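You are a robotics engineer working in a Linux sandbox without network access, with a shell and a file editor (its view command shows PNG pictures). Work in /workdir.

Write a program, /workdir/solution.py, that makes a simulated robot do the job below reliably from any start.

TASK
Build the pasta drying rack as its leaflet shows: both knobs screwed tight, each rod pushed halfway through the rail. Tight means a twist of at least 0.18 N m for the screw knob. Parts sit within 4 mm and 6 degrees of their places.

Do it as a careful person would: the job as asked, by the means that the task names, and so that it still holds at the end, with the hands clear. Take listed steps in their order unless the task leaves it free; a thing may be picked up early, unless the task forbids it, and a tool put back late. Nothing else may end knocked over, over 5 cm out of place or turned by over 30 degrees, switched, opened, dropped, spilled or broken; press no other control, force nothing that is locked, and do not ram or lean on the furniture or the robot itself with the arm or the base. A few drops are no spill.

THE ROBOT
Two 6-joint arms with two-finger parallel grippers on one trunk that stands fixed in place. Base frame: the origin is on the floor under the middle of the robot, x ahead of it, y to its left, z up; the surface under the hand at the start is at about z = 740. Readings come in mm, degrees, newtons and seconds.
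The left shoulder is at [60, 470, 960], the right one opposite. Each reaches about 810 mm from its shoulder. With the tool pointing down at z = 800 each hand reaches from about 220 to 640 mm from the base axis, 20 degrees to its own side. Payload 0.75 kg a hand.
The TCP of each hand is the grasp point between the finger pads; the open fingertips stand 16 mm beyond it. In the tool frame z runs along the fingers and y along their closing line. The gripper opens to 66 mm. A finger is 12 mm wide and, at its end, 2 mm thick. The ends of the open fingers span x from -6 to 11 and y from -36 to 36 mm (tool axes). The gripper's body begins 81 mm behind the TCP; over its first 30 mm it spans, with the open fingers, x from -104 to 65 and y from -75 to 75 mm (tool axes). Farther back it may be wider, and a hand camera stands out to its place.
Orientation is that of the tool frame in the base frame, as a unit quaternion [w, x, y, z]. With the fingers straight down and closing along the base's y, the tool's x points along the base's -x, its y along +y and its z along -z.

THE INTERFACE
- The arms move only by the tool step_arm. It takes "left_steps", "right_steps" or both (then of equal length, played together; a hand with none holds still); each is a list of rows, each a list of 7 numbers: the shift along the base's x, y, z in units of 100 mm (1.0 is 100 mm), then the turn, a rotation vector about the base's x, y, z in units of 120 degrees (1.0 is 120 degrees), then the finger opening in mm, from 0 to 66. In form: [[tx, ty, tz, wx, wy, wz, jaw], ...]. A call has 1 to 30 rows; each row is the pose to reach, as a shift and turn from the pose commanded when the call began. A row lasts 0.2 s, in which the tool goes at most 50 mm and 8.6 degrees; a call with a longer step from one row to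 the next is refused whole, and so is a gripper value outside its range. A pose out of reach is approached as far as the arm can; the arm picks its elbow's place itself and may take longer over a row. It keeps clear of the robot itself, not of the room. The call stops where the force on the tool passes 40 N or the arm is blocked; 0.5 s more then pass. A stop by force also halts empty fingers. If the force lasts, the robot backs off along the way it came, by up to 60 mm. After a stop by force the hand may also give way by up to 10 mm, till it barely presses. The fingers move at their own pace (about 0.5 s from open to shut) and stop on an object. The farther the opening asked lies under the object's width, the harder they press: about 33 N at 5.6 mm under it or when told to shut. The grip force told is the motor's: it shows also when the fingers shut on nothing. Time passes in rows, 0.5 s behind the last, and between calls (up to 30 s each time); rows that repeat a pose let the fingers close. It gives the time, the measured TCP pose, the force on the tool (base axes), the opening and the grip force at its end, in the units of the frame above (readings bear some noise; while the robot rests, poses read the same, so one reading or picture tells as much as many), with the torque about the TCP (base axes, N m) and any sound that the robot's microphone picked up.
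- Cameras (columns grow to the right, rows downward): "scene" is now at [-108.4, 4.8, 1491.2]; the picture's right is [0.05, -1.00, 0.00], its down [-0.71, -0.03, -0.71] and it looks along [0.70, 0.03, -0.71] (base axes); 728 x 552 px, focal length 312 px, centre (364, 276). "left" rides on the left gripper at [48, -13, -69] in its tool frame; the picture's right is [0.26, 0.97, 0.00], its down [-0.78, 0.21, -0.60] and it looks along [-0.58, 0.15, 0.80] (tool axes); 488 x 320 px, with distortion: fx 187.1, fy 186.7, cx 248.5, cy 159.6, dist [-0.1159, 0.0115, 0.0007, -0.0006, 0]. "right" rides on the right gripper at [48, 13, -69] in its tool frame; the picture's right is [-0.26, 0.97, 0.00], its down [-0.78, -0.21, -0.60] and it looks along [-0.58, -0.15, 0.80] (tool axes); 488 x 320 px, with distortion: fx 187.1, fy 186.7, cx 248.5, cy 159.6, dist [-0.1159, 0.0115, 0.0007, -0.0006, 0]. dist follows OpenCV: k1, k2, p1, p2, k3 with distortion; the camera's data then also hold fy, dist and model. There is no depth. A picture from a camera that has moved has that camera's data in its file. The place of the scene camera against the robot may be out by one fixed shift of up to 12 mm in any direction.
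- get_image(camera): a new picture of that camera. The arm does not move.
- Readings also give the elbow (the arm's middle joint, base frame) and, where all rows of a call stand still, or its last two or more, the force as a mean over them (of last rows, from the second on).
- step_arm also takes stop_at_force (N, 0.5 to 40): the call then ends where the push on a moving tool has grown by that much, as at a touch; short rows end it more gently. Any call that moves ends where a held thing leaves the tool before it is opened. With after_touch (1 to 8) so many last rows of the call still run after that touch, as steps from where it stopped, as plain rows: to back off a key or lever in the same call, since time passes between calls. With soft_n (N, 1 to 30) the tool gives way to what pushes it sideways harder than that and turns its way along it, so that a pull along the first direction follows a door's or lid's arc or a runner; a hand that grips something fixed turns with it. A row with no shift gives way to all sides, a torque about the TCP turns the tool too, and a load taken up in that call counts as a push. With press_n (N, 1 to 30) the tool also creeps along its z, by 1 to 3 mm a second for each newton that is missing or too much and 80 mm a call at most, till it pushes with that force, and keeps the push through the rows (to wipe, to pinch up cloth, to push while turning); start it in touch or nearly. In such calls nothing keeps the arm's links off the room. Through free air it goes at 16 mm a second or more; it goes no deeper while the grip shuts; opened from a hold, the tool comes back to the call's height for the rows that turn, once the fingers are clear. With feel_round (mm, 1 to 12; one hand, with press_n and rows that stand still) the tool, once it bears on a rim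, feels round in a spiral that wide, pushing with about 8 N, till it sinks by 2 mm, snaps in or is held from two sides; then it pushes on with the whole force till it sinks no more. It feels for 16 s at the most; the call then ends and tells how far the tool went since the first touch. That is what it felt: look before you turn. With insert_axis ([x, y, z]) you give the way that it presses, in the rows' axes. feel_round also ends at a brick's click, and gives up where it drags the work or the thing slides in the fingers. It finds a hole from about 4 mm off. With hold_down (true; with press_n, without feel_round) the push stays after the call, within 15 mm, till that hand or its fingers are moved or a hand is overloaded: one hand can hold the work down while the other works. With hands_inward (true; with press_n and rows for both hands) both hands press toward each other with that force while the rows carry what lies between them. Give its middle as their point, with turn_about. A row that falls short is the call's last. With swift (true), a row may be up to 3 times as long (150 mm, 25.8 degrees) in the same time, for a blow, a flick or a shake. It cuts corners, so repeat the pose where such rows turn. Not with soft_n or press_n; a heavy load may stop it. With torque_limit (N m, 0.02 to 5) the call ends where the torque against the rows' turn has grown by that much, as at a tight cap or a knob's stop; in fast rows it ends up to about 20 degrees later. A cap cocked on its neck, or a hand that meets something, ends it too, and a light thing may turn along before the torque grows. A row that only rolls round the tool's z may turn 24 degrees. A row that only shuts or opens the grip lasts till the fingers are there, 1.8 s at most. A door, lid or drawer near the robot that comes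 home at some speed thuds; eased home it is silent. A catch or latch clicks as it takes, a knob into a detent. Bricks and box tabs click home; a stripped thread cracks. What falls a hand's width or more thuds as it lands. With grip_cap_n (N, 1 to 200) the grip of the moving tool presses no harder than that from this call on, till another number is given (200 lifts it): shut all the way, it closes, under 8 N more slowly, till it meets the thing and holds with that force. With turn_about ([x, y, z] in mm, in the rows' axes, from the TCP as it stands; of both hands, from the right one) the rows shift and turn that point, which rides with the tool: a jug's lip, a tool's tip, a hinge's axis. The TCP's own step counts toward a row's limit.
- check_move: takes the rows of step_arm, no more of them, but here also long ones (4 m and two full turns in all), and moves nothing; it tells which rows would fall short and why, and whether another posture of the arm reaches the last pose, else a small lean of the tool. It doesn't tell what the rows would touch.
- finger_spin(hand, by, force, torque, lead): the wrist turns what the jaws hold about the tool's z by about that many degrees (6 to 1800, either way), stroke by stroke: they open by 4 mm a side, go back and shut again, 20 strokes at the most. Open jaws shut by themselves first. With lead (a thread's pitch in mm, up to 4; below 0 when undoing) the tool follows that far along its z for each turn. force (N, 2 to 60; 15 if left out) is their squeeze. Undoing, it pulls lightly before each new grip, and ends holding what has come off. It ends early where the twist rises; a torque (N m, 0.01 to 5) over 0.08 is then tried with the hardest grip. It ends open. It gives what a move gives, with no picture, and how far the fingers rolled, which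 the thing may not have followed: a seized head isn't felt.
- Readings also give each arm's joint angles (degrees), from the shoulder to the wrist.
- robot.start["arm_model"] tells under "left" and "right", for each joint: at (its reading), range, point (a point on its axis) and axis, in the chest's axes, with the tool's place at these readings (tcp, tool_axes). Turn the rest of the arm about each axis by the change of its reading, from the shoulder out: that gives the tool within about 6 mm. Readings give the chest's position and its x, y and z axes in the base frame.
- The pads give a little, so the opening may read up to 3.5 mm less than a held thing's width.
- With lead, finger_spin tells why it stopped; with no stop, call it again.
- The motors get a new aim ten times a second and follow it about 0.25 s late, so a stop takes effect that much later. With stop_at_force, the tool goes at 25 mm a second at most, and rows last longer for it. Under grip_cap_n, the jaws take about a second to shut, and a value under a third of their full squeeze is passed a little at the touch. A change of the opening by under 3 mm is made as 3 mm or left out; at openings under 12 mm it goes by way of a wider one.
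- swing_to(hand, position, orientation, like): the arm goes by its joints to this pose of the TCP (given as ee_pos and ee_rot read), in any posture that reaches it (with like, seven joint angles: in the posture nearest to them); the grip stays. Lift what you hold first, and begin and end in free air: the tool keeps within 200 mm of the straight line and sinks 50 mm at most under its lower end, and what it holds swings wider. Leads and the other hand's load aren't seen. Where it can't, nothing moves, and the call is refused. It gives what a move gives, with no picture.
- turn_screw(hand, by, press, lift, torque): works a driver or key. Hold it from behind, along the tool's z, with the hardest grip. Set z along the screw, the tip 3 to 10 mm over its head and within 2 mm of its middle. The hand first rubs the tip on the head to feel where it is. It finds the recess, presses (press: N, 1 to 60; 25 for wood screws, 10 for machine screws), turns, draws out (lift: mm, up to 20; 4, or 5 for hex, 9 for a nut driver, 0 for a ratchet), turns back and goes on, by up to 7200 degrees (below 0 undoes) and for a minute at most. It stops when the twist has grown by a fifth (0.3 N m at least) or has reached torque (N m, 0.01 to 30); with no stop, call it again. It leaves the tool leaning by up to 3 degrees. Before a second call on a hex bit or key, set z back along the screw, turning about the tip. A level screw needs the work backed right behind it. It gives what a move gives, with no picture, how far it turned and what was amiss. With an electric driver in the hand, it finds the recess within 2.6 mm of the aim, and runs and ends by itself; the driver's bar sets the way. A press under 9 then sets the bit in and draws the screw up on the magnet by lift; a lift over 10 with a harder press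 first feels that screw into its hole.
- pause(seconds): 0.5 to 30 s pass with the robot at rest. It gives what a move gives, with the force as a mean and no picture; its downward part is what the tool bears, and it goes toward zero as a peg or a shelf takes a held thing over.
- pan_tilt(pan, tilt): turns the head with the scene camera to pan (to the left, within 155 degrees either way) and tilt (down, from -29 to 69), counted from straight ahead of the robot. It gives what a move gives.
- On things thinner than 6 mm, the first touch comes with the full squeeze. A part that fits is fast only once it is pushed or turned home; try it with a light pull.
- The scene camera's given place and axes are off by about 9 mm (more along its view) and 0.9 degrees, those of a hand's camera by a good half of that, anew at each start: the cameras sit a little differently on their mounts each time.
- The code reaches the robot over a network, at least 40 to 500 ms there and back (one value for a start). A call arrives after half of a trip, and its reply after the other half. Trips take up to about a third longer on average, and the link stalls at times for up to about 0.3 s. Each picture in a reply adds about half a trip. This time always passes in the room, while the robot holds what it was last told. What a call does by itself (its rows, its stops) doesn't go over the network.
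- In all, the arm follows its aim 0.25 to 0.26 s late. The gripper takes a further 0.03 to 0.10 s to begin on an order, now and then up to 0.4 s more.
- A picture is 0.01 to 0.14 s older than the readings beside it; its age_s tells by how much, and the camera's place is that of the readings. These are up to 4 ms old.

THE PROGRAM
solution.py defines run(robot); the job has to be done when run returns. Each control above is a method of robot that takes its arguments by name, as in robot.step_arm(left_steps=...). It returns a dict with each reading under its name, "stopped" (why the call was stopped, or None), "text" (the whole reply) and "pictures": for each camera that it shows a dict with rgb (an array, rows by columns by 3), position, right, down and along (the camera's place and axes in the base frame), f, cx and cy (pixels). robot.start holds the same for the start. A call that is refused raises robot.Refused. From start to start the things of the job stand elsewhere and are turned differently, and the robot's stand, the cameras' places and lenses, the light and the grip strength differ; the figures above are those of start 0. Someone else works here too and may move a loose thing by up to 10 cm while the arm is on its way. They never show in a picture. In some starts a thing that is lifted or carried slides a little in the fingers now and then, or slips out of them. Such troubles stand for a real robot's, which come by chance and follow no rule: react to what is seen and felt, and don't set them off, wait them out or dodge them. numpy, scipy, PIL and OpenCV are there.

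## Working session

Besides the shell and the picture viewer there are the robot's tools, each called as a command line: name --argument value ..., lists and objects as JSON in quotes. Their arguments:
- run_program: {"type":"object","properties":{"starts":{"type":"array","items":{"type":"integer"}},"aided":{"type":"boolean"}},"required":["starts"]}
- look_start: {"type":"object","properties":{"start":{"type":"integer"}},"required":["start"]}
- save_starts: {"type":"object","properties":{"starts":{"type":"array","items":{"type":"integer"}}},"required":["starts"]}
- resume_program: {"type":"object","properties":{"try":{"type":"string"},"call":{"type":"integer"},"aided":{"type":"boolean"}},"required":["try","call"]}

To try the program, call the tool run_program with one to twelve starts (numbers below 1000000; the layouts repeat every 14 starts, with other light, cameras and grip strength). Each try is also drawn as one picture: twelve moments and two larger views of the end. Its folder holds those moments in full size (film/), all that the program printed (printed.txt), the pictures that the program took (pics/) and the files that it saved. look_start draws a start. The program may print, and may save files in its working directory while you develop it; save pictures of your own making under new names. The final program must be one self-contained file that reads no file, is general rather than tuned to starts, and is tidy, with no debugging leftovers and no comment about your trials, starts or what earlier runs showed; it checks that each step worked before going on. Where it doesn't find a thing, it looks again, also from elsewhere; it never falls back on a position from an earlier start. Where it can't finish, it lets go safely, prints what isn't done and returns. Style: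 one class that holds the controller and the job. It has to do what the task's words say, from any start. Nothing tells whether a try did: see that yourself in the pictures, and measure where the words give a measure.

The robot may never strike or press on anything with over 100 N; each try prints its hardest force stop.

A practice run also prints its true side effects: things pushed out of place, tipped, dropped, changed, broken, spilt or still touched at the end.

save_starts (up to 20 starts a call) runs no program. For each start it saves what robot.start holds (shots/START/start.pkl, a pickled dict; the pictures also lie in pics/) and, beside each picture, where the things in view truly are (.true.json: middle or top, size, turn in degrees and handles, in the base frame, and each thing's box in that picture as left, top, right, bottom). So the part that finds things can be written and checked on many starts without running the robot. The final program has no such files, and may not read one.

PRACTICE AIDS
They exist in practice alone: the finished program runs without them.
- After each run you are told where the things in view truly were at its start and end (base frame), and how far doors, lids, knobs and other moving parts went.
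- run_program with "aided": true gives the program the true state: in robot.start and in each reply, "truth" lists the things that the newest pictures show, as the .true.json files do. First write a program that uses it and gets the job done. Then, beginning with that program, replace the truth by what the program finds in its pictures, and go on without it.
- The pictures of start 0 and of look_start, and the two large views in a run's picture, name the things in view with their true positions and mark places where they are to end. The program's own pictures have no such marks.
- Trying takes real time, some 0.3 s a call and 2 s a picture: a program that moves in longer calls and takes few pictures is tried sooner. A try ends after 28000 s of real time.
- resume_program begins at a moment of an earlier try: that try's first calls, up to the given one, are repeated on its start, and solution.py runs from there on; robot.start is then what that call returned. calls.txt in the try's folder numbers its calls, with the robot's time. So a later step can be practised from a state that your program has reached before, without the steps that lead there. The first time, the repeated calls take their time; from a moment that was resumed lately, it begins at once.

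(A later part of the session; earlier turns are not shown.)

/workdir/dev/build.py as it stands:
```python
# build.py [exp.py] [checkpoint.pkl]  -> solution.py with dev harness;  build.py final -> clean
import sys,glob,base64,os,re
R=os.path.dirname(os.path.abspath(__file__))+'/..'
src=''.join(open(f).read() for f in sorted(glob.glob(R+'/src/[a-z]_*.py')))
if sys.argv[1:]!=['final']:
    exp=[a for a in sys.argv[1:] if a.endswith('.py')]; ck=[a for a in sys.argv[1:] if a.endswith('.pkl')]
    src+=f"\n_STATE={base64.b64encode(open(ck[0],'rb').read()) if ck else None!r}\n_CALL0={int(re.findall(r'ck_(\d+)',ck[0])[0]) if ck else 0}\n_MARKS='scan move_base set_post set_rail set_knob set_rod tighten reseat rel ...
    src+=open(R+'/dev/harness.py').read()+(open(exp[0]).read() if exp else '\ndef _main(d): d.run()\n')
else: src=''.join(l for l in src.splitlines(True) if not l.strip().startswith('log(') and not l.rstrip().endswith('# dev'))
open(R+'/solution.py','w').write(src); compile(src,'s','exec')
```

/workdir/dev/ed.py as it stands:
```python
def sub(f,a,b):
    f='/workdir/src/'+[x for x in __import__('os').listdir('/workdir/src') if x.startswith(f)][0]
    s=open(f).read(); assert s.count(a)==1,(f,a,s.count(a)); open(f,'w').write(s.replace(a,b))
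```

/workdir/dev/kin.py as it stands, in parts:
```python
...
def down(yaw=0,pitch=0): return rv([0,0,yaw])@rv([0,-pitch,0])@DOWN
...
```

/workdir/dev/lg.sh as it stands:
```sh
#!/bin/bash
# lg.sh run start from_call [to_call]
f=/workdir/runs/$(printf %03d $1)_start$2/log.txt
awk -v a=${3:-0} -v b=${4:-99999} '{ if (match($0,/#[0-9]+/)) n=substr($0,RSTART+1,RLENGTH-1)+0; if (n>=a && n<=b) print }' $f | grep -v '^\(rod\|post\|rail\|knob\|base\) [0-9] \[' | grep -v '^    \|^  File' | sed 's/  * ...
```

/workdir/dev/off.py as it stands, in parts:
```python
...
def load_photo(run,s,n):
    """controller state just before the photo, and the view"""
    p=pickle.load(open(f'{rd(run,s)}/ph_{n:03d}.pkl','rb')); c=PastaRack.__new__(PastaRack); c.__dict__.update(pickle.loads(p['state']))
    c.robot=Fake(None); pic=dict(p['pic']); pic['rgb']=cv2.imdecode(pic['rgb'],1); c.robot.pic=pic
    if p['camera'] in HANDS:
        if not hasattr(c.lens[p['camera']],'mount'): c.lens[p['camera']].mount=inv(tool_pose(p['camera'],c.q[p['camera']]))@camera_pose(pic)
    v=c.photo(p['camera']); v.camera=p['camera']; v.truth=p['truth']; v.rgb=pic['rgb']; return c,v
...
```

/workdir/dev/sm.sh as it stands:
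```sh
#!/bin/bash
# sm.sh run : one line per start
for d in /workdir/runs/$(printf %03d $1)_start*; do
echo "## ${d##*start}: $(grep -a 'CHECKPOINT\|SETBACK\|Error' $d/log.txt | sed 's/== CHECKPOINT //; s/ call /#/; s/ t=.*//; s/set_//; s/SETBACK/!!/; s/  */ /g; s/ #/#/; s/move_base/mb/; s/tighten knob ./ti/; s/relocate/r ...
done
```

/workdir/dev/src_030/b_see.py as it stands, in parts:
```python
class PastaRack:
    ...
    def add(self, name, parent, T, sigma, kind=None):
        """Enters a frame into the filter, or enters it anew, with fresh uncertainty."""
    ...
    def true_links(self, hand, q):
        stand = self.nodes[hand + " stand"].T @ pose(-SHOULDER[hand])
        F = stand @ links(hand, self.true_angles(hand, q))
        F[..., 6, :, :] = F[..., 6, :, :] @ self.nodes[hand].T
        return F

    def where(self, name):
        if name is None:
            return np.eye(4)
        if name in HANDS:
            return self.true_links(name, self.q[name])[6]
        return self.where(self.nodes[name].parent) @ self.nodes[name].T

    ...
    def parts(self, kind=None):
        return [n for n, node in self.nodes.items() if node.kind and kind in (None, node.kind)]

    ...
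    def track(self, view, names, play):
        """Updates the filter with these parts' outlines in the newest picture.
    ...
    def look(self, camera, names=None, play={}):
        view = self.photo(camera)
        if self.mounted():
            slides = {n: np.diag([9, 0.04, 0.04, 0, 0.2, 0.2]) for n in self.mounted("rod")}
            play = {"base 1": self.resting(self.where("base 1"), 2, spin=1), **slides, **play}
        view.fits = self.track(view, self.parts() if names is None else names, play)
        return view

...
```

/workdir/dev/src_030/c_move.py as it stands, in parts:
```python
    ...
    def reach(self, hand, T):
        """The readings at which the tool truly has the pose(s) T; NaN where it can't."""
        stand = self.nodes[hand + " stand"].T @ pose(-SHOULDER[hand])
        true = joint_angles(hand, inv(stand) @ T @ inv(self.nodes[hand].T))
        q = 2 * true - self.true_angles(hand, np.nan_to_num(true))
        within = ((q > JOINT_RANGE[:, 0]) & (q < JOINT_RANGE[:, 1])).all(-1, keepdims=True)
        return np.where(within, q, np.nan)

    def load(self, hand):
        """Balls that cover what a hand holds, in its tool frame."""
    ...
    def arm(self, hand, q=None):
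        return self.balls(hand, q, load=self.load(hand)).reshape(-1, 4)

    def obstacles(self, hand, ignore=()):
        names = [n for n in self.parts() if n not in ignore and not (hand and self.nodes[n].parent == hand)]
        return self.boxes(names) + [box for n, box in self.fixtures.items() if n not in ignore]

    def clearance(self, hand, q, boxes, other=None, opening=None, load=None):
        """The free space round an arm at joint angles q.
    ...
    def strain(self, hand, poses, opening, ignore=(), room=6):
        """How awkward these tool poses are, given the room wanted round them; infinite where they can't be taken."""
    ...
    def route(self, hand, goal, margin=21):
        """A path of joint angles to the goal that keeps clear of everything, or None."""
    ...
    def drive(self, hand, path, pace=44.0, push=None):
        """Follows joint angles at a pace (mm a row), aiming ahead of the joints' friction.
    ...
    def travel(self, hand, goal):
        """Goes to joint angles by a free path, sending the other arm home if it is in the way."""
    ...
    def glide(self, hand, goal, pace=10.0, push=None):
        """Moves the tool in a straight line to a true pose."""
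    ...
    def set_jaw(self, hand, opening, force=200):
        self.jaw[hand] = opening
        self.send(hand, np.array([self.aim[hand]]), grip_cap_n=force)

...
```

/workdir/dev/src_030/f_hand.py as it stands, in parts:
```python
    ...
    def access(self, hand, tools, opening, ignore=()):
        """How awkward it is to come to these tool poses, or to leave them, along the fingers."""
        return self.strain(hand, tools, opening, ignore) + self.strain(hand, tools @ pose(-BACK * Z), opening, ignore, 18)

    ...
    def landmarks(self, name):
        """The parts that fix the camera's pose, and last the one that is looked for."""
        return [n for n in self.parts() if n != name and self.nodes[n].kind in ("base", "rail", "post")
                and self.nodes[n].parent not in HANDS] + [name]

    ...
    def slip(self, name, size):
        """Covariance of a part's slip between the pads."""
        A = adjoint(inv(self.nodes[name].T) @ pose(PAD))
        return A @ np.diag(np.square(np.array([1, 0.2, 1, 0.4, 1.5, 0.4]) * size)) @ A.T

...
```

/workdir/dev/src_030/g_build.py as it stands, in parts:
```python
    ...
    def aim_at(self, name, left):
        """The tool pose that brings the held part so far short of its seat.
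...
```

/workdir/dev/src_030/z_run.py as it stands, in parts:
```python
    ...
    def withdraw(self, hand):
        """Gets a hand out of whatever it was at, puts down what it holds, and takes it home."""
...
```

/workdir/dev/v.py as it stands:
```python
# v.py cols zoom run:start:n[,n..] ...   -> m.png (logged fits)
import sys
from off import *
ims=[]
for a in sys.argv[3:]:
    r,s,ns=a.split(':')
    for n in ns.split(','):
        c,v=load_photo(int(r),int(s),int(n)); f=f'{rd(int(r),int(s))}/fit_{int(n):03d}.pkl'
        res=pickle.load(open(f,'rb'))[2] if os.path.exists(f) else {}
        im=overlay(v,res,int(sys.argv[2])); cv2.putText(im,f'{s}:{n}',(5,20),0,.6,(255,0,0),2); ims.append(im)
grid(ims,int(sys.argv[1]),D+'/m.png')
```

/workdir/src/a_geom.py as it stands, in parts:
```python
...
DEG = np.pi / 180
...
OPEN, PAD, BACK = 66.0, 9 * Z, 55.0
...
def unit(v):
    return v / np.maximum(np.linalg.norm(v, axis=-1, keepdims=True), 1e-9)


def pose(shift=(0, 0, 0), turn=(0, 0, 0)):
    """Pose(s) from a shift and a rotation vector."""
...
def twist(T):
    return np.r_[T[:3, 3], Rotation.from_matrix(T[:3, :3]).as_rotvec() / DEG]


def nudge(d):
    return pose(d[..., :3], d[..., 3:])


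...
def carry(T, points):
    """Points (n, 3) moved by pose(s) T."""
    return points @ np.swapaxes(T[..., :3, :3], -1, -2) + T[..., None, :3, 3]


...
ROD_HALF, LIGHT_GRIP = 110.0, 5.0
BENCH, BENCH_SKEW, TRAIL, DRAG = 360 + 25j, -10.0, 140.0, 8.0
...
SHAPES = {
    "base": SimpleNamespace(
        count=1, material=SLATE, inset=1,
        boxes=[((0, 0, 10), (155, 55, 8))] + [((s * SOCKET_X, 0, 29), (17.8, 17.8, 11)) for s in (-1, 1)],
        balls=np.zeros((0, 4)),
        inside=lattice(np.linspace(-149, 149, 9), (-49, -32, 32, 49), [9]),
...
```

```bash
cd /workdir; python3 dev/build.py; dev/sm.sh 31; grep -n "roll \|SETBACK\|TEXT" runs/031_start154/log.txt | cut -c1-250; dev/lg.sh 31 154 180 240 | cut -c1-200
```

```text
## 154: scan#154 rail#179 knob#215 ti#247 knob#303 ti#343 rod#401 !! the rod 3 has shifted in the fingers  recover#416 !! the left arm was stopped on its way  recover#425 !! the left arm was stopped on its way  recover#433 !! the rod 3 is not where it was  recover#446 scan#455 rod#481 rod#538 rod#580 rod#625 reseat rod 4#689 rod#705 reseat rod 4#747 rod#766 rod#819 verify#861 end#880  t=1409.2
29:   roll 716.2913686904718 1250.4786873999628
129:   #289 step_arm TEXT ['stopped in row 5 (right hand): the torque grew by the amount asked; the commanded pose is now the measured one']
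205:   #388 step_arm TEXT ['stopped in row 4 (left hand): the torque grew by the amount asked; the commanded pose is now the measured one']
227:SETBACK the rod 3 has shifted in the fingers 
229:   #423 step_arm TEXT ['stops so far: 1, the hardest at 47 N', 'stopped in row 24 (left hand): the force on the tool passed its limit at 47 N (the readings are from after the stop); the commanded pose is now the measured one']
231:SETBACK the left arm was stopped on its way 
233:   #431 step_arm TEXT ['stops so far: 2, the hardest at 57 N', 'stopped in row 19 (left hand): the force on the tool passed its limit at 57 N (the readings are from after the stop); the commanded pose is now the measured one']
235:SETBACK the left arm was stopped on its way 
244:SETBACK the rod 3 is not where it was 
 #180 drive right t=320.2 (5.5) at [542.9 -267.5 843.8] err [-1.7 0.9 1.1] dq [0.2 0 -0.2 -0.1 0.6 0.1] F [-12.9, -4.9, 1.0] w 66.0 
 #181 look right dcam [0.7 0.5 -0.4 0 0 -0] rail1:139/139
 #182 drive right t=322.2 (2.0) at [536.6 -268.7 795.7] err [0.3 0.2 0.4] dq [0 0.3 -0.6 -0.1 0.5 -0.2] F [2.0, 0.5, 3.5] w 45.9 
 #183 look right dcam [-0.2 0.2 -0.4 0.1 0 0] rail1:139/139
 #184 drive right t=323.9 (1.7) at [532.7 -268.6 780.1] err [-0.8 0.2 0.6] dq [0 -0.1 0.1 0.1 0.1 0.2] F [1.9, -0.5, 1.8] w 45.9 
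 #185 drive right t=325.5 (1.6) at [529.4 -268.2 764.3] err [-1.3 0.6 0.5] dq [0.1 -0.3 0.4 -0.1 -0.2 0.2] F [2.4, 0.9, 2.9] w 45.9 
 #187 drive right t=328.6 (1.6) at [525.7 -268.8 776.5] err [-3.8 -1.1 -2.2] dq [0 -0.1 0.7 0.1 0.1 -0.2] F [3.9, 1.0, -5.8] w 23.1 
 #188 drive right t=330.3 (1.7) at [524.7 -268.5 809.9] err [-1 0.2 -1.5] dq [0 0.1 0.2 0.1 -0.1 0.2] F [3.1, -0.1, -6.1] w 23.1 
 #189 look right dcam [-0.1 0 0 0 0 -0] rail1:119/121
 #191 drive right t=342.2 (11.9) at [350.8 37.7 982] err [1.5 0.7 -2.8] dq [-0.2 0.1 0.2 -0.1 -0.6 0.5] F [0.4, 1.8, 0.4] w 23.1 
 #192 look right dcam [-0.2 -0.1 0.1 0 0 -0] base1:20/20 post1:18/18 rail1:79/85
 #193 drive left t=348.0 (5.8) at [332.6 212.9 970.7] err [-0.4 -1.1 -0.8] dq [0.1 0.2 -0.2 -0.4 0 0.2] F [1.4, 1.8, 2.2] w 65.7 
 #194 drive right t=349.1 (1.1) at [349.2 38.2 968.5] err [-0.3 0.7 -2.3] dq [0 0.1 0.3 -0.1 -0.4 0.4] F [-2.2, -9.9, 2.1] w 23.1 
 #195 look right dcam [-0.1 0 0.2 0 0 -0] base1:22/22 post1:20/20 post2:14/17 rail1:79/86M(2.3mm,0.2d)
 #196 look left dcam [-0.5 -0.5 -0.2 0.1 0 0] base1:69/71M(4.8mm,0.3d) post1:4/80w36!(4.7mm,0.3d) post2:30/31(5.0mm,0.2d) rail1:150/159
 #197 drive left t=356.7 (7.6) at [455.8 144.2 1033.4] err [0.6 0 -0.4] dq [0.1 0 -0.2 -0.4 -0.1 -0.1] F [-13.6, 6.7, -3.6] w 65.7 
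 #198 look left dcam [-0.2 0.9 1.3 0.1 -0.2 -0.2] base1:40/40M(5.5mm,0.4d) post1:24/27(5.6mm,0.3d) post2:75/80(5.6mm,0.4d) rail1:179/188
 #199 drive left t=360.7 (4.0) at [408.3 16.6 1075] err [0.1 -2.2 1.9] dq [0.2 0.6 -1.5 -0.1 0.5 0.5] F [1.7, 0.1, -2.8] w 65.7 
 #200 look left dcam [-0.2 -0.4 -0.3 -0.1 0 0] base1:72/72 post1:35/36 post2:72/73 rail1:157/161
 offset [3.5 1.1 48.7 0.4 -0.1 0.3] sd [0.67, 0.35]
 #201 drive right t=362.5 (1.8) at [349.1 36.6 959.9] err [-0.5 1 0.2] dq [0.1 0.1 -0.5 0.4 0 -0.3] F [-0.1, -0.2, 1.3] w 23.1 
 #202 look right dcam [-0.1 -0.1 0.1 0 0 -0] base1:22/22 post1:17/17 post2:18/23 rail1:77/84
 #203 look left dcam [-0.2 -0.1 0.1 0 0 -0] base1:73/73 post1:29/29 post2:69/69 rail1:148/148M(1.7mm,0.3d)
 offset [0.1 1.5 39.2 0 0 -0.1] sd [0.78, 0.73]
 #204 drive right t=365.3 (2.8) at [350.1 35.6 945.1] err [0.3 -1.6 -2.2] dq [0 0.1 0.1 0.3 0.2 -0.2] F [-1.6, -8.2, 1.3] w 23.1 
 #205 look right dcam [0 0 -0.2 0 0 0] base1:22/22 post1:15/15 post2:21/29 rail1:67/76M(2.2mm,0.2d)
 #206 look left dcam [0 -0.1 0 0 0 0] base1:74/74 post1:22/22 post2:63/63 rail1:148/148M(2.0mm,0.4d)
 offset [-0.5 0.8 24.7 -0.2 0.3 -0.3] sd [0.74, 0.75]
 #207 drive right t=368.4 (3.1) at [350.2 37 921] err [0.3 -0.2 5.7] dq [0 -0.6 0.3 -0.3 0.1 -0.3] F [-1.7, -7.7, 5.2] w 23.1 
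 #208 look right dcam [-0.1 0 -0.2 -0.1 0 -0] base1:23/23 post1:16/17 post2:25/27 rail1:72/77
 #209 look left dcam [-0.1 0 0 0 0 -0] base1:30/30 post1:14/14 post2:49/49 rail1:135/136
 offset [0.8 1 -0.1 -0.5 0 0.2] sd [0.49, 0.37]
 #210 drive right t=370.6 (2.2) at [350.5 37.9 921.3] err [0.9 -0.5 1.9] dq [-0.1 -0.1 0 -0.1 0.1 -0.2] F [-2.7, -10.0, 2.8] w 23.1 
 #212 drive right t=373.4 (1.6) at [330 39.1 922.4] err [-0.4 0.6 1.3] dq [0.1 0 -0.2 0 0.1 -0] F [2.5, 11.9, -5.5] w 46.2 
 #213 drive right t=375.1 (1.7) at [295.1 39.7 922.6] err [0 -0.2 0.9] dq [0 -0.1 0 0.2 0 -0.1] F [1.6, 10.6, -4.9] w 46.2 
 #214 look right dcam [0.2 0.1 -0.1 0.1 0.2 0.1] base1:42/45M post1:24/25 post2:42/48 rail1:93/94(2.0mm,1.6d)
 #215 look left dcam [0 -0.2 -0.1 0 0 0] base1:34/34 post1:12/12 post2:48/48 rail1:129/131(1.1mm,0.3d)
 final [1.3 0.7 0.3 0.8 0 0.2] [0.7 0.4]
== CHECKPOINT set_knob call 215 t=375.1
 #216 drive right t=382.6 (7.5) at [579.9 -297.8 848.4] err [0.5 0 2.3] dq [0.1 -0.3 0.2 -0.2 -0.2 0] F [-1.2, -0.9, 1.4] w 66.0 
 #217 look right dcam [0 0.9 0.5 -0.1 0.1 -0.1] base1:76/81(1.0mm,0.2d) post2:37/39M(1.4mm,0.3d) knob1:43/50(0.9mm,1.7d)
 #218 drive right t=384.6 (2.0) at [579 -297.6 798.1] err [-0.4 1.2 0.1] dq [0.2 0 0 -0.1 0 0.2] F [2.2, 0.9, 2.9] w 52.1 
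 #219 look right dcam [0.6 0.3 0 0 0 0] base1:56/58M(2.3mm,0.6d) knob1:48/52
 #220 drive right t=386.3 (1.7) at [579.6 -299.1 781.4] err [0.3 0 -0.6] dq [0 0.1 -0.1 0.1 0 -0.2] F [1.2, 1.1, 3.2] w 52.1 
 #221 drive right t=387.8 (1.5) at [579.2 -300.6 764.6] err [-0.1 -1.4 -1.3] dq [-0.2 0.1 0.1 0.1 -0.1 -0.3] F [-1.5, -0.1, 2.3] w 52.1 
 #223 drive right t=391.0 (1.5) at [575.7 -302.2 774.4] err [-2.9 -1.1 -3.2] dq [0 0.3 0.1 0 0.4 -0] F [2.1, 1.3, -5.7] w 28.4 
 #224 drive right t=392.8 (1.8) at [577.6 -302 810.4] err [1.9 0.2 1] dq [0 -0.1 0 0 -0.5 -0.1] F [-0.6, -0.7, -4.3] w 28.4 
 #225 look right dcam [-0.3 0 0.1 0 0 -0] base1:42/42 knob1:26/41(1.2mm,1.3d)
 #226 drive left t=400.2 (7.4) at [354.4 419.2 1176.1] err [-1.3 -1.1 1.7] dq [0.3 -0.5 0.2 -0.1 -0.3 0] F [4.9, -0.6, 5.5] w 65.7 
 #227 drive right t=403.4 (3.2) at [334.4 -108.4 997.2] err [0.2 -1.8 2.1] dq [0 -0.2 0 -0.4 0.4 -0] F [6.8, 7.8, 0.9] w 28.4 
 #228 look right dcam [-0.2 0.1 0.2 0 0 -0] base1:79/79 rail1:18/18 post2:50/52(1.2mm,0.3d) knob1:21/39
 #229 drive left t=409.1 (5.7) at [412 -38.3 946.4] err [0.4 -2.2 -3.4] dq [0.2 1.1 -1.6 -0.1 0 0.8] F [-13.5, 10.0, 1.5] w 65.7 
 #230 drive right t=410.4 (1.3) at [331.9 -106 981.3] err [-0.6 0.2 0.6] dq [0.1 -0.1 0 -0.2 0.1 0.3] F [1.1, 0.4, 3.2] w 28.4 
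 #231 look right dcam [-0.2 0 0.1 0 0 -0] base1:68/68 rail1:17/17 post2:48/52 knob1:18/41
 #232 look left dcam [0.1 0.2 -0.2 0 0.1 -0.1] base1:36/36 rail1:76/77 post2:52/53 knob1:14/37!
 #232 look left dcam [0 0 0 0 0 -0] knob1:14/47!
 offset [-0.1 0.5 21.7 -0.8 -0.5 -0.2] sd [0.68, 0.72]
 #233 drive right t=413.1 (2.7) at [333 -106 970] err [0.6 0.3 0.4] dq [0 0.1 -0.3 -0.1 0.2 0.2] F [7.1, 10.3, 1.9] w 28.4 
 #234 look right dcam [-0.1 0 0 0 0 0] base1:63/63 rail1:13/13 post2:53/53 knob1:13/38!
 #234 look right dcam [0 0 0 0 0 0] knob1:22/41!
 #235 look left dcam [0 0 0 0 0.1 -0] base1:37/37 rail1:76/78 post2:52/53 knob1:17/36
 offset [0.4 1.7 10.1 -0.2 -0.1 -0.2] sd [0.49, 0.41]
 #236 drive right t=416.4 (3.3) at [332.5 -106.6 960.1] err [-0.1 0.1 2.1] dq [0 -0.4 0.2 0 -0.3 -0.2] F [5.4, 7.3, 2.9] w 28.4 
 #237 look right dcam [0 0 0 0 0 0] base1:69/69 post2:54/56 knob1:16/41!
 #237 look right dcam [0 0 0 0 0 0] knob1:18/43!
 #238 look left dcam [0.1 0 0 0 0 0] base1:37/37 rail1:68/74 post2:52/53 knob1:16/34
 offset [0.1 0.9 0.1 0.4 0.3 0.3] sd [0.44, 0.35]
 #239 drive right t=418.9 (2.5) at [332.9 -106.3 960] err [0.2 0.3 3.8] dq [0 -0.5 0 0.1 -0.2 0.1] F [-2.2, -1.8, 8.0] w 28.1 
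 #240 look right dcam [0.1 0 0 0 0 -0] base1:69/69 post2:55/57 knob1:10/36!
 #240 look right dcam [0 0 0 0 0 0] knob1:22/41!
```

View /workdir/runs/031_start154/film.png

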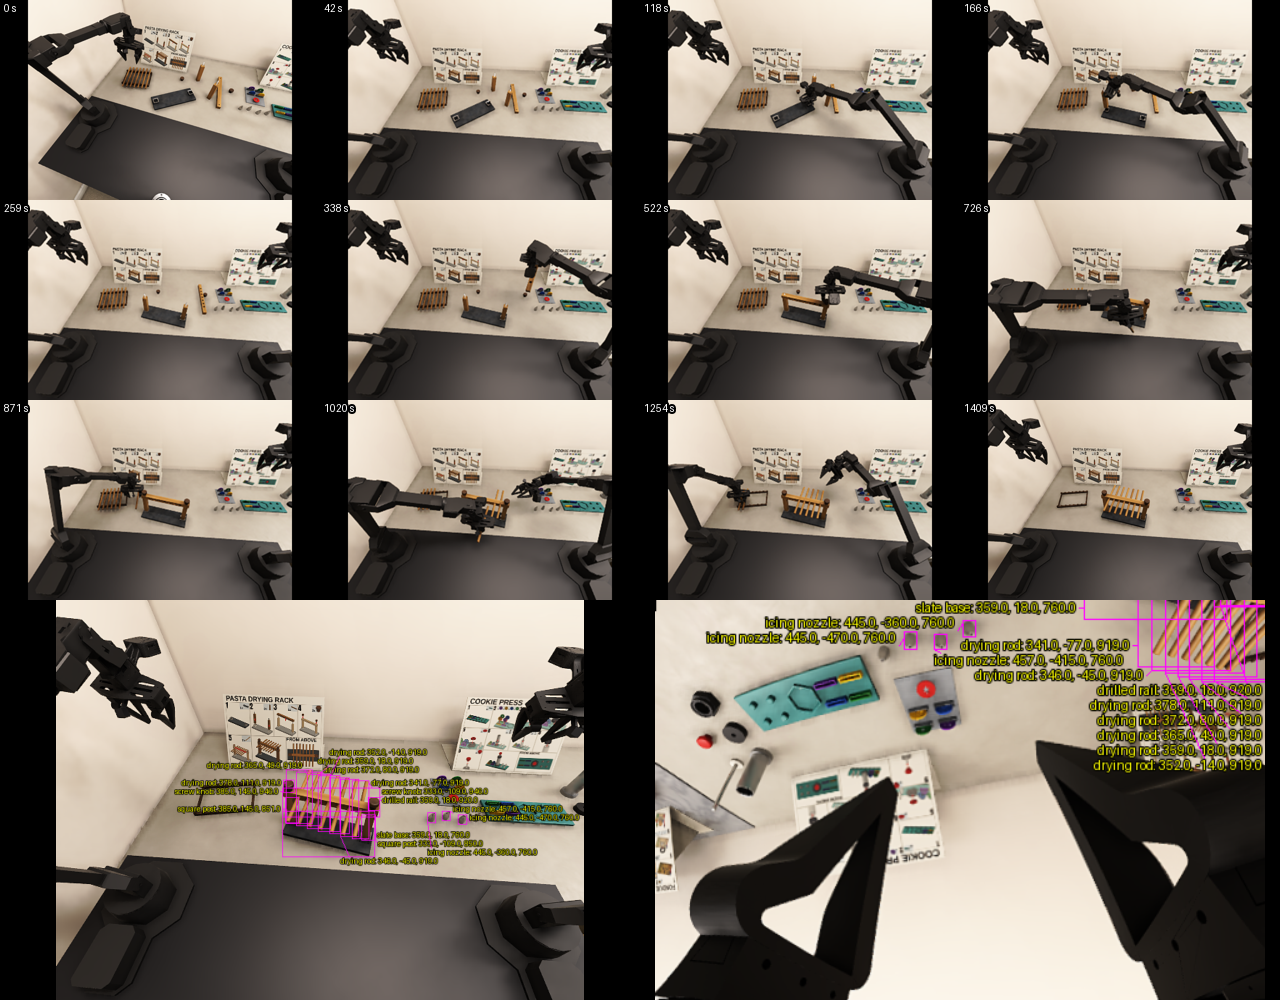

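```bash
cd /workdir; dev/lg.sh 31 154 401 456 | cut -c1-220; cd dev; ls ../runs/031_start154/ph_4[0-5]*.pkl | sed 's/.*ph_//; s/.pkl//' | tr '\n' ' '
```

```text
 #401 look left dcam [-0.8 0.2 0.1 0.1 0.1 0.1] base1:44/44 rail1:14/14 knob2:42/49(1.0mm,0.1d)
 final [0.1 0.1 173 -0.1 0 -0]
== CHECKPOINT set_rod call 401 t=703.0
 #402 drive left t=706.3 (3.3) at [453.1 336.2 848.2] err [1.5 -0.1 2.6] dq [-0.1 0 -0.6 0.1 0.7 -0.2] F [1.9, -0.9, 4.0] w 66.0 
 #403 look left dcam [0 -0.1 -0.3 0 0 0] rod3:91/96
 #404 drive left t=708.4 (2.1) at [455.6 336.8 799.1] err [-0.1 -0.1 1.4] dq [0 -0.2 0 0 0.2 -0.3] F [2.5, -0.6, 3.3] w 22.4 
 #405 look left dcam [0 0 -0.1 0 0 0] rod3:94/96
 #406 drive left t=710.1 (1.7) at [455.8 338.6 781.3] err [-1.2 1.4 -0.4] dq [-0.2 -0.1 0.3 0.2 -0.1 -0.1] F [1.2, -1.4, 2.6] w 22.4 
 #407 drive left t=711.2 (1.1) at [455.9 338.6 780.7] err [-1.1 1.5 -1] dq [-0.1 0 0.3 0 -0.2 0.1] F [-5.4, 2.8, 1.3] w 22.4 
 #408 drive left t=712.3 (1.1) at [455.9 338 780.8] err [-1 0.9 -0.9] dq [0 0 0.3 -0.1 -0.2 0.2] F [-5.8, 2.2, 2.1] w 22.4 
 #409 drive left t=713.9 (1.6) at [457.2 336.6 764.9] err [-1 -0.8 -0.9] dq [0.1 0.1 -0.1 0.1 0.2 0.3] F [-5.8, 2.8, 3.3] w 22.4 
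 #411 drive left t=716.5 (1.5) at [457.4 336.4 780.1] err [-0.2 0.1 0.1] dq [0.1 0 0.1 -0.3 0 0.3] F [-0.4, 0.1, -5.2] w 10.6 
 #412 drive left t=718.2 (1.7) at [457.5 335.1 814.7] err [0.1 -1.3 -0.5] dq [0.1 0.1 0 0.3 -0.2 0.2] F [-0.6, 0.0, -5.7] w 10.6 
 #413 look left dcam [0 0 0 0 0 0] rod3:27/28(1.5mm,1.7d)
 #415 drive left t=727.2 (9.0) at [146.5 -32.3 930.2] err [3.1 1.6 1.8] dq [-0.3 -0.4 0.3 -0.1 0 0.1] F [-0.4, 9.2, -0.5] w 10.6 
 #416 look left dcam [-0.2 0 0.1 0 0 0] rail1:30/30 rod3:0/28w39!
 #416 look left dcam [0 0 0 0 0 -0] rod3:0/25w28!
SETBACK the rod 3 has shifted in the fingers 
== CHECKPOINT recover call 416 t=727.2
 #423 step_arm TEXT ['stops so far: 1, the hardest at 47 N', 'stopped in row 24 (left hand): the force on the tool passed its limit at 47 N (the readings are from after the stop); the commanded pose is now the measured o
 #425 drive left t=747.3 (14.6) at [520.1 263.4 871.7] err [47.4 11.1 74.3] dq [-3.9 -7.1 -3 0.8 -1 7.3] F [5.5, -0.6, 8.2] w 11.2 STOPPED
SETBACK the left arm was stopped on its way 
== CHECKPOINT recover call 425 t=747.3
 #431 step_arm TEXT ['stops so far: 2, the hardest at 57 N', 'stopped in row 19 (left hand): the force on the tool passed its limit at 57 N (the readings are from after the stop); the commanded pose is now the measured o
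 #433 drive left t=758.4 (6.4) at [479.8 240.2 859.7] err [42.9 -5.8 62.3] dq [-2.1 -4.3 -6.2 -0.2 3.3 -17.5] F [1.3, -0.7, 6.1] w 11.2 STOPPED
SETBACK the left arm was stopped on its way 
== CHECKPOINT recover call 433 t=758.4
 #439 drive left t=768.5 (5.5) at [526.5 246.7 799.9] err [2 -0.7 2.6] dq [0 -0.3 -0.1 0 -0.3 -0.1] F [-1.2, 0.6, 3.7] w 10.6 
 #440 look left dcam [0.2 0.1 -0.1 0 0 -0] base1:20/24 rod3:23/31!
 #441 drive left t=770.9 (2.4) at [522.2 247.8 760.5] err [-2.2 0.4 -1.8] dq [0.1 -0.1 0.7 0 -0.4 -0.1] F [3.9, -0.7, 3.0] w 10.6 
 #442 drive left t=772.4 (1.5) at [525.3 246.2 757] err [0.9 -1.2 6.2] dq [0.1 -0.5 -0.3 0 0.7 0] F [-13.0, 5.9, 13.3] w 10.6 
 #444 drive left t=775.0 (1.5) at [527.2 239.3 777.1] err [-0.2 -0.6 -0.1] dq [0.1 -0.1 0.1 -0.1 -0.2 -0.2] F [-2.6, 1.2, -4.0] w 36.3 
 #445 drive left t=776.8 (1.8) at [531.4 238.8 812.3] err [0.7 -1.1 0.4] dq [0.1 0.2 -0.5 -0.1 0.3 -0] F [-1.2, 1.1, -4.3] w 36.3 
 #446 look left dcam [0.5 0 -0.2 0 0 -0.1] base1:42/44 post1:22/25 rod3:66/95w18!
SETBACK the rod 3 is not where it was 
== CHECKPOINT recover call 446 t=776.8
 #450 drive left t=781.7 (1.5) at [534.6 238.9 835.4] err [0.1 0.4 0.7] dq [0 -0.1 0.1 -0.1 -0.1 -0.1] F [-1.2, 0.2, -4.8] w 36.3 
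 #451 drive left t=783.4 (1.7) at [537.6 239.9 870.3] err [-0.2 0.5 0.1] dq [-0.1 -0.1 0.2 0.1 -0.1 -0.1] F [0.6, -1.0, -4.6] w 36.3 
 #453 drive left t=789.4 (6.0) at [355.4 421.7 1175.8] err [-0.9 0.1 1.3] dq [-0.2 -0.3 0 0.3 0 -0.1] F [5.9, -1.5, 4.3] w 66.0 
== CHECKPOINT scan call 455 t=791.2
 #456 look scene dcam [0 0 0 0 0 -0] 
 search base 1/1 in 1.0s [359 13.5 740 -101.7]
401 403 405 413 416 440 446 456 457 459 
```

```bash
cd /workdir/dev; python3 v.py 3 1 31:154:405,413,416,440,446,456
```

```text
(no output)
```

View /workdir/dev/m.png

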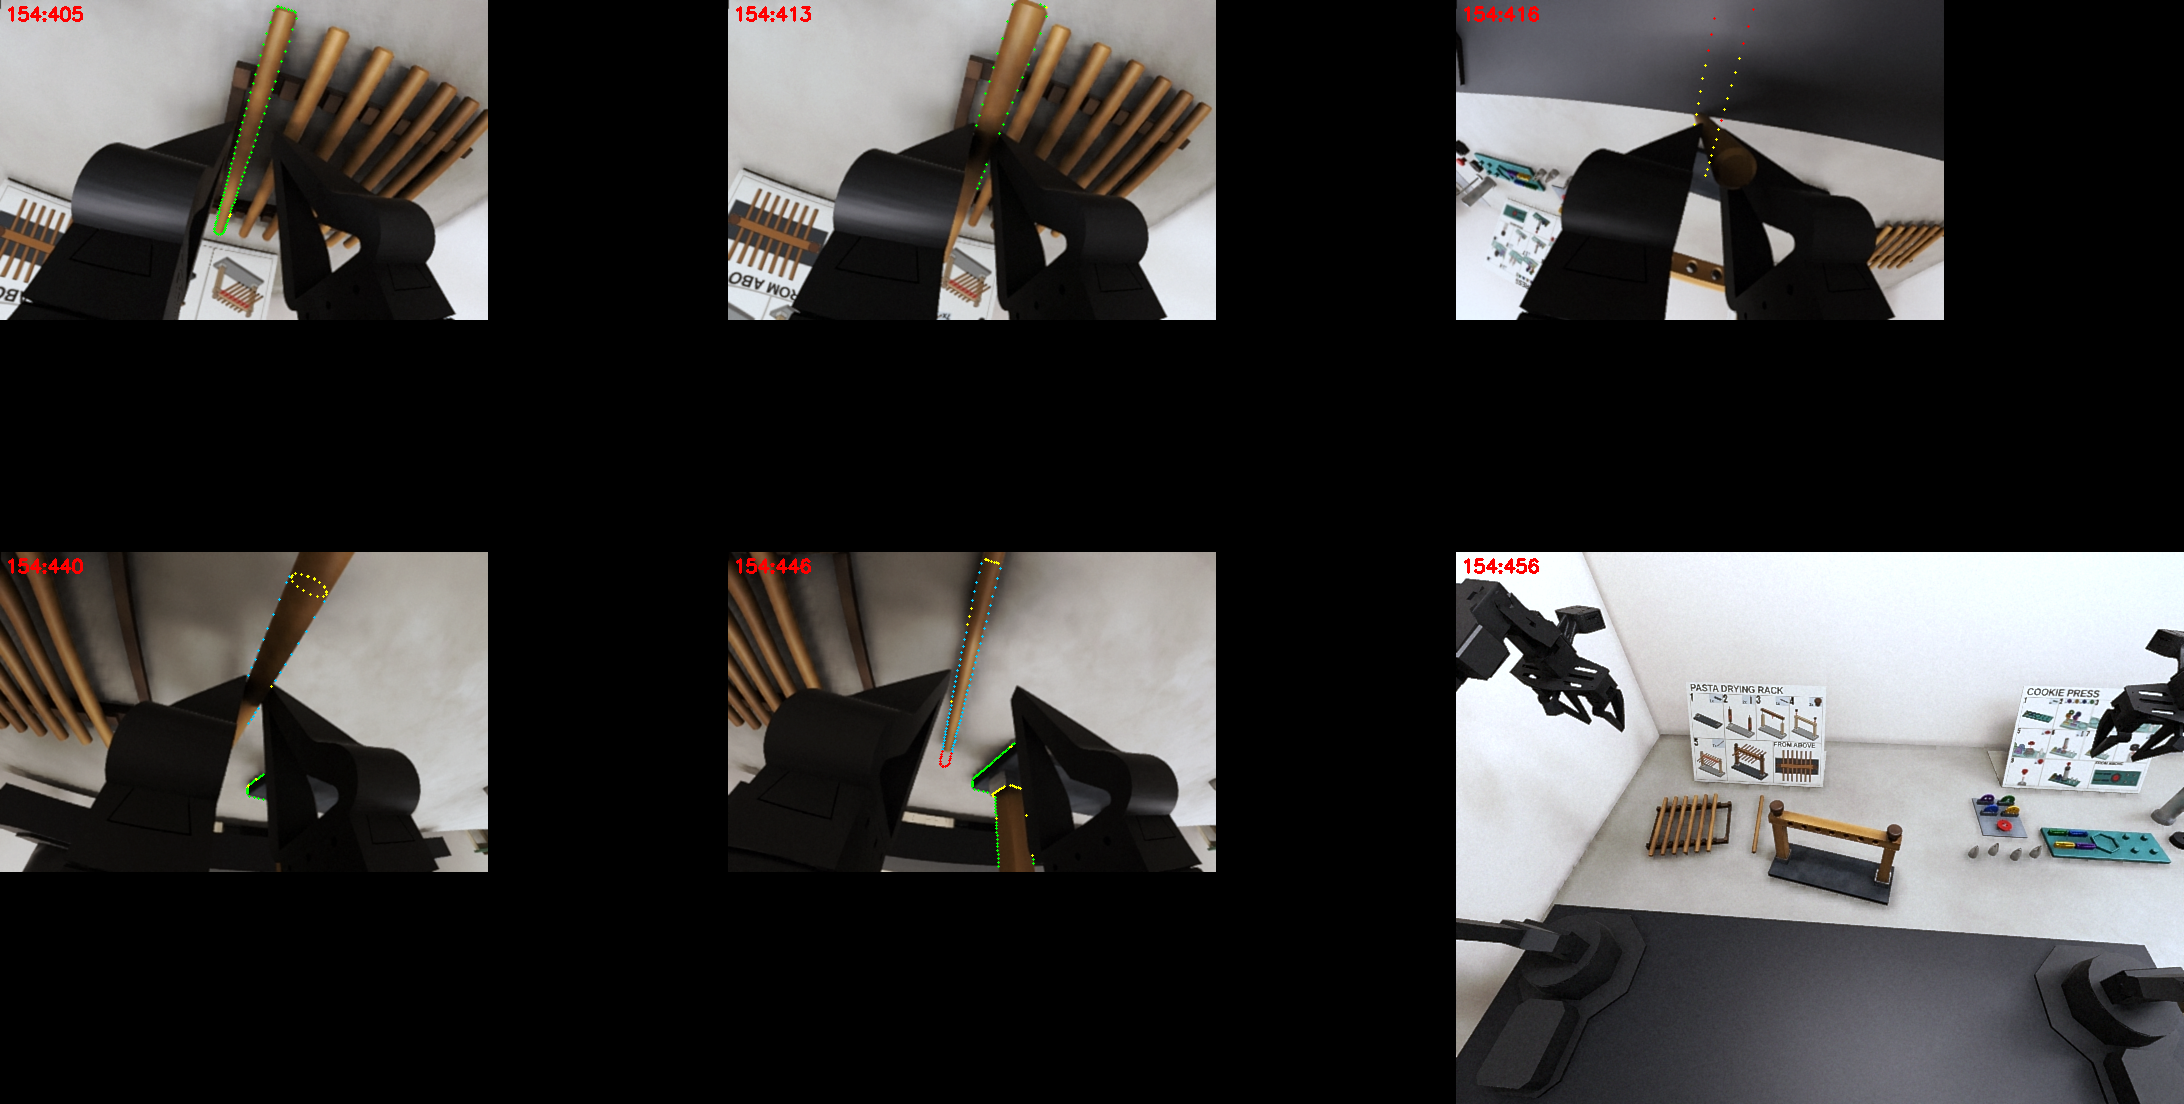

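```bash
cd /workdir; grep -l "shifted in the fingers" runs/0[2-3]*/log.txt | while read f; do echo $f $(grep "SETBACK" $f | cut -c9-60 | sort | uniq -c | tr '\n' ';'); done; echo; grep -h "the hardest at" runs/02[3-9]*/log.txt runs/03*/log.txt | grep -o "passed its limit at [0-9]* N" | sort | uniq -c
cd dev; cat > rp.py <<'E'
from off import *
c,v=load_photo(31,154,413)
c.robot.pic=c.robot.pic
name='rod 3'
c.track(v,c.landmarks(name),{name:c.slip(name,2.5)})
seat=c.seats[name]
goal=c.reach('left',c.aim_at(name,seat.depth+30))
for k in range(4):
    path=c.route('left',goal)
    F=c.true_links('left',path)[:,6]
    tips=carry(F@c.nodes[name].T,np.array([[110.,0,0],[-110,0,0]]))
    print(len(path),c.clearance('left',path,c.obstacles('left'),c.arm('right'),None,c.load('left')).round(0)[::6])
    if k==0: print(np.c_[F[::6,:3,3],tips[::6,0],F[::6,:3,2]].round(1))
print(twist(c.nodes[name].T))
E
python3 rp.py
```

```text
runs/020_start17/log.txt 11 the left arm found no free way; 3 the post 1 is not where it was; 1 the post 2 is not where it was; 1 the rod 2 has shifted in the fingers;
runs/022_start23/log.txt 1 the base 1 is not where it was; 1 the knob 2 has shifted in the fingers; 1 the post 2 is not where it was; 12 the post 2 is out of reach; 1 the rail 1 does not go home;
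runs/024_start113/log.txt 1 the knob 1 is not where it was ; 1 the post 2 has shifted in the fingers ; 1 the rod 1 has slipped out ;
runs/024_start114/log.txt 1 the post 1 has shifted in the fingers ; 1 the post 1 is not where it was ; 1 the rod 2 has slipped out ;
runs/024_start123/log.txt 1 the post 1 has shifted in the fingers ; 1 the post 1 is not where it was ; 1 the rail 1 is not where it was ; 1 the rod 1 has slipped out ;
runs/025_start128/log.txt 1 the knob 2 has shifted in the fingers ; 1 the knob 2 is not where it was ;
runs/025_start134/log.txt 1 the knob 1 has shifted in the fingers ;
runs/031_start154/log.txt 2 the left arm was stopped on its way ; 1 the rod 3 has shifted in the fingers ; 1 the rod 3 is not where it was ;

      9 passed its limit at 40 N
      2 passed its limit at 42 N
      3 passed its limit at 44 N
      1 passed its limit at 45 N
      1 passed its limit at 46 N
      1 passed its limit at 47 N
      2 passed its limit at 48 N
      1 passed its limit at 49 N
      1 passed its limit at 51 N
      1 passed its limit at 57 N
89 [ 47.  29.  27.  38.  72. 127. 134. 121. 109. 114. 120.  93.  68.  52.  26.]
[[ 462.6  329.8  823.2  615.3  363.8  814.6    0.1    0.    -1. ]
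 [ 487.8  296.2  876.9  632.4  356.   883.4    0.2   -0.    -1. ]
 [ 503.3  263.   936.5  634.4  347.6  951.2    0.3   -0.1   -0.9]
 [ 508.9  232.  1000.7  622.6  338.9 1014.5    0.4   -0.1   -0.9]
 [ 504.6  205.1 1068.2  599.4  329.8 1071.2    0.5   -0.2   -0.8]
 [ 490.8  184.1 1137.5  567.2  319.7 1120.4    0.6   -0.3   -0.7]
 [ 468.5  170.4 1207.1  528.5  308.  1162.4    0.7   -0.3   -0.7]
 [ 438.8  165.4 1275.6  485.2  294.1 1199.2    0.7   -0.4   -0.6]
 [ 403.4  158.6 1317.   442.7  273.4 1217.8    0.7   -0.5   -0.5]
 [ 354.   108.2 1236.8  413.1  231.  1159.5    0.5   -0.5   -0.7]
 [ 289.5   77.8 1161.2  374.5  195.6 1102.7    0.3   -0.4   -0.8]
 [ 216.4   69.4 1092.9  327.8  169.4 1046.7    0.1   -0.3   -0.9]
 [ 185.8   46.8 1047.5  320.7  118.1 1011.9    0.1   -0.3   -1. ]
 [ 173.4   12.6 1006.4  324.2   48.2  982.8    0.1   -0.2   -1. ]
 [ 156.7  -17.2  960.9  312.7  -21.4  947.6    0.1   -0.2   -1. ]]
87 [ 46.  36.  63. 112.  91.  61.  57.  56.  57.  62.  60.  74.  97. 113.  30.]
63 [ 47.  45.  38. 135. 111.  78.  67. 108. 153.  91.  25.]
63 [ 44.  24.  30. 134. 130. 101.  70.  69. 126. 127.  27.]
[ -45.54    0.13   11.5    -0.35 -173.57    0.03]
```

```bash
cd /workdir/dev; cat > p.py <<'E'
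from ed import sub
sub('c','''        """Balls that cover what a hand holds, in its tool frame."""
        for name in self.parts():
            node = self.nodes[name]
            if node.parent == hand:
                balls = SHAPES[node.kind].balls
                return np.c_[carry(node.T, balls[:, :3]), balls[:, 3]]
        return None
''','''        """Balls that cover what a hand holds, in its tool frame. A suspect may have swung about the pads."""
        for name in self.parts():
            node = self.nodes[name]
            if node.parent == hand:
                balls, swings = SHAPES[node.kind].balls, range(-90, 91, 15) if name in self.suspects else [0]
                return np.vstack([np.c_[carry(pose(PAD, swing * Y) @ pose(-PAD) @ node.T, balls[:, :3]), balls[:, 3]]
                                  for swing in swings])
        return None
''')
sub('c','''        path = self.reach(hand, start @ nudge(np.outer(np.arange(1, n + 1) / n, d)))
        path = path[~np.isnan(path[:, 0])]
        return len(path) > 0 and self.drive(hand, path, pace, push)
''','''        return self.follow(hand, start @ nudge(np.outer(np.arange(1, n + 1) / n, d)), pace, push)

    def follow(self, hand, poses, pace, push=None):
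        """Moves the tool through those of these true poses that it can reach."""
        path = self.reach(hand, poses)
        path = path[~np.isnan(path[:, 0])]
        return len(path) > 0 and self.drive(hand, path, pace, push)
''')
sub('f','''        path, way = self.reach(hand, track @ grip), unit((track[-1] @ grip - self.where(hand))[:3, 3])
        self.drive(hand, path[~np.isnan(path[:, 0])], 12, push=DRAG * way + 2 * Z)
''','''        self.follow(hand, track @ grip, 12, DRAG * unit((track[-1] @ grip - self.where(hand))[:3, 3]) + 2 * Z)
''')
sub('f','''        if missed and name not in seen:
''','''        if missed and name not in seen:
            self.suspects.add(name)
''')
sub('f','''    def set_down(self, name, places, costs):''','''    def arcs(self, name, tools):
        """For each tool pose, shifts that lead down to it round the far end of the held part, in case that hangs down."""
        node, angles = self.nodes[name], np.linspace(90, 0, 30)[:, None] * DEG
        lever = max(PAD - carry(node.T, SHAPES[node.kind].balls[:, :3]), key=np.linalg.norm) * (name in self.suspects)
        levers = (tools[:, :3, :3] @ lever * [1, 1, 0])[:, None]
        return pose(levers * (np.cos(angles) - 1) + np.linalg.norm(levers, axis=-1, keepdims=True) * np.sin(angles) * Z)

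    def set_down(self, name, places, costs):''')
sub('f','''        opening = max(self.width[hand] + 20, 36)
        costs = costs + self.access(hand, tools, opening) + self.strain(hand, pose(42 * Z) @ tools, opening)
        if np.isinf(costs.min()):
            return False
        place = places[costs.argmin()]
''','''        opening, arcs = max(self.width[hand] + 20, 36), self.arcs(name, tools)
        costs = (costs + self.access(hand, tools, opening)
                 + self.strain(hand, pose(42 * Z) @ arcs[:, ::6] @ tools[:, None], opening).max(1))
        if np.isinf(costs.min()):
            return False
        place, arc = places[costs.argmin()], arcs[costs.argmin()]
''')
sub('f','''        self.travel(hand, self.reach(hand, goal(45)))
        self.look(hand, self.landmarks(name), {name: self.slip(name, 3)})
        self.glide(hand, goal(10))
''','''        self.travel(hand, self.reach(hand, arc[0] @ goal(45)))
        self.look(hand, self.landmarks(name), {name: self.slip(name, 3)})
        if name in self.suspects:
            self.set_jaw(hand, 0, LIGHT_GRIP)
            self.glide(hand, arc[0] @ goal(10), 6)
            self.follow(hand, arc @ goal(10), 8)
        self.glide(hand, goal(10))
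''')
E
python3 p.py; cat > e13.py <<'E'
def _main(d):
    d.suspects.add('rod 3')
    real=d.robot
    d.withdraw('left')
    d.look('scene')
E
cd ..; python3 dev/build.py dev/e13.py runs/031_start154/ck_416.pkl
```

```text
(no output)
```

resume_program --try "031_start154" --call 416

```text
start 154: the program ran to its end; ended at 771 s after 18 calls; force stops 0; side effects: none; picture: runs/032_start154/film.png
truly, at the start (base frame, mm): slate base middle [381.0, 98.0, 760.0], turned 124.0 degrees; square post middle [473.0, -149.0, 832.0], turned -120.0 degrees; square post middle [626.0, -43.0, 832.0], turned -69.0 degrees; drilled rail middle [549.0, -213.0, 752.0], turned -179.0 degrees; drying rod middle [476.0, 519.0, 758.0], turned -80.0 degrees; drying rod middle [481.0, 489.0, 758.0], turned -80.0 degrees; drying rod middle [486.0, 460.0, 758.0], turned -80.0 degrees; drying rod middle [492.0, 430.0, 758.0], turned -80.0 degrees; drying rod middle [497.0, 401.0, 758.0], turned -80.0 degrees; drying rod middle [502.0, 371.0, 758.0], turned -80.0 degrees; drying rod middle [508.0, 342.0, 758.0], turned -80.0 degrees; screw knob middle [580.0, -296.0, 754.0], turned -12.0 degrees; screw knob middle [588.0, 80.0, 754.0], turned 60.0 degrees; icing nozzle middle [457.0, -525.0, 760.0], turned -90.0 degrees; cookie press caddy middle [500.0, -720.0, 754.0], turned -90.0 degrees; icing nozzle middle [445.0, -470.0, 760.0], turned -90.0 degrees
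truly, at the end (base frame, mm): slate base middle [359.0, 18.0, 760.0], turned 78.0 degrees; square post middle [381.0, 142.0, 852.0], turned -12.0 degrees; square post middle [333.0, -109.0, 850.0], turned -103.0 degrees; drilled rail middle [324.0, 22.0, 902.0], turned 66.0 degrees; drying rod middle [476.0, 519.0, 758.0], turned -80.0 degrees; drying rod middle [481.0, 489.0, 758.0], turned -80.0 degrees; drying rod middle [486.0, 460.0, 758.0], turned -80.0 degrees; drying rod middle [492.0, 430.0, 758.0], turned -80.0 degrees; drying rod middle [497.0, 401.0, 758.0], turned -80.0 degrees; drying rod middle [502.0, 371.0, 758.0], turned -80.0 degrees; drying rod middle [433.0, 239.0, 746.0], turned 98.0 degrees; screw knob middle [628.0, -50.0, 754.0], turned -81.0 degrees; screw knob middle [417.0, 189.0, 756.0], turned 174.0 degrees; icing nozzle middle [457.0, -415.0, 760.0], turned -90.0 degrees; icing nozzle middle [445.0, -470.0, 760.0], turned -90.0 degrees; icing nozzle middle [445.0, -360.0, 760.0], turned -90.0 degrees
real 57 cpu 3
```

```bash
cd /workdir; dev/lg.sh 32 154 | cut -c1-220
```

```text
 #421 drive left t=745.4 (10.4) at [323.8 231.5 945.1] err [-0.8 0.5 -1.9] dq [-0.1 -0.1 0.5 0.2 -0.5 -0.1] F [1.2, -0.8, 3.0] w 10.6 
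 #422 look left dcam [0.4 0 -0.3 0 0 0.1] base1:68/78 rail1:19/34w29! post1:23/64! post2:11/29w6 rod3:28/29M(4.3mm,5.2d)
 #424 drive left t=749.8 (2.2) at [324.3 230.6 911.1] err [-2.3 -0.8 -0.7] dq [0.1 0 0.2 0.4 0 -0.1] F [-1.0, 0.6, 3.2] w 11.2 
 #426 drive left t=757.5 (7.7) at [474.6 253.2 761.6] err [0.1 0.6 -0.6] dq [0 0.1 -0.1 -0.2 0 -0.1] F [-7.1, 3.7, 2.1] w 11.2 
 #427 drive left t=758.6 (1.1) at [474.8 253.2 761.9] err [0.2 0.7 -0.4] dq [0 0.1 -0.1 -0.2 0.1 -0.1] F [-6.5, 3.2, 3.2] w 11.2 
 #428 drive left t=760.6 (2.0) at [477 251.6 757.5] err [2.4 -0.9 6.7] dq [-0.1 -0.6 -0.4 0.1 0.6 0.3] F [-5.5, 3.6, 13.3] w 11.2 
 #430 drive left t=763.3 (1.6) at [481.3 245.8 777] err [0.1 0 -0.6] dq [0 -0.1 0.3 0 -0.5 -0.1] F [-0.7, 0.8, -4.5] w 36.3 
 #431 drive left t=765.0 (1.7) at [488.5 246.3 812.4] err [0.9 -1.3 1] dq [0 0.2 -0.5 0.1 0.4 -0] F [-2.0, 0.0, -4.1] w 36.3 
 #432 look left dcam [0.1 -0.3 -0.5 0 0 -0.1] base1:22/36w5 post1:24/25 rod3:87/96(1.1mm,0.6d)
 #433 drive left t=771.0 (6.0) at [356.2 422 1176.5] err [-0.5 -0.1 1.9] dq [-0.1 -0.1 -0.2 0.1 0.1 -0.3] F [6.5, -1.2, 4.8] w 66.0 
 #434 look scene dcam [-0.3 0.4 -0.2 0 0 -0] base1:108/154w7 rod1:100/100 rod2:101/101 rod3:100/100 rod4:98/100 rod5:98/100 rod6:97/99 rod7:100/100 rail1:9/84w72! post1:50/56 post2:33/58 knob1:0/55w94! knob2:1/49w85!
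== CHECKPOINT end call 434 t=771.0
```

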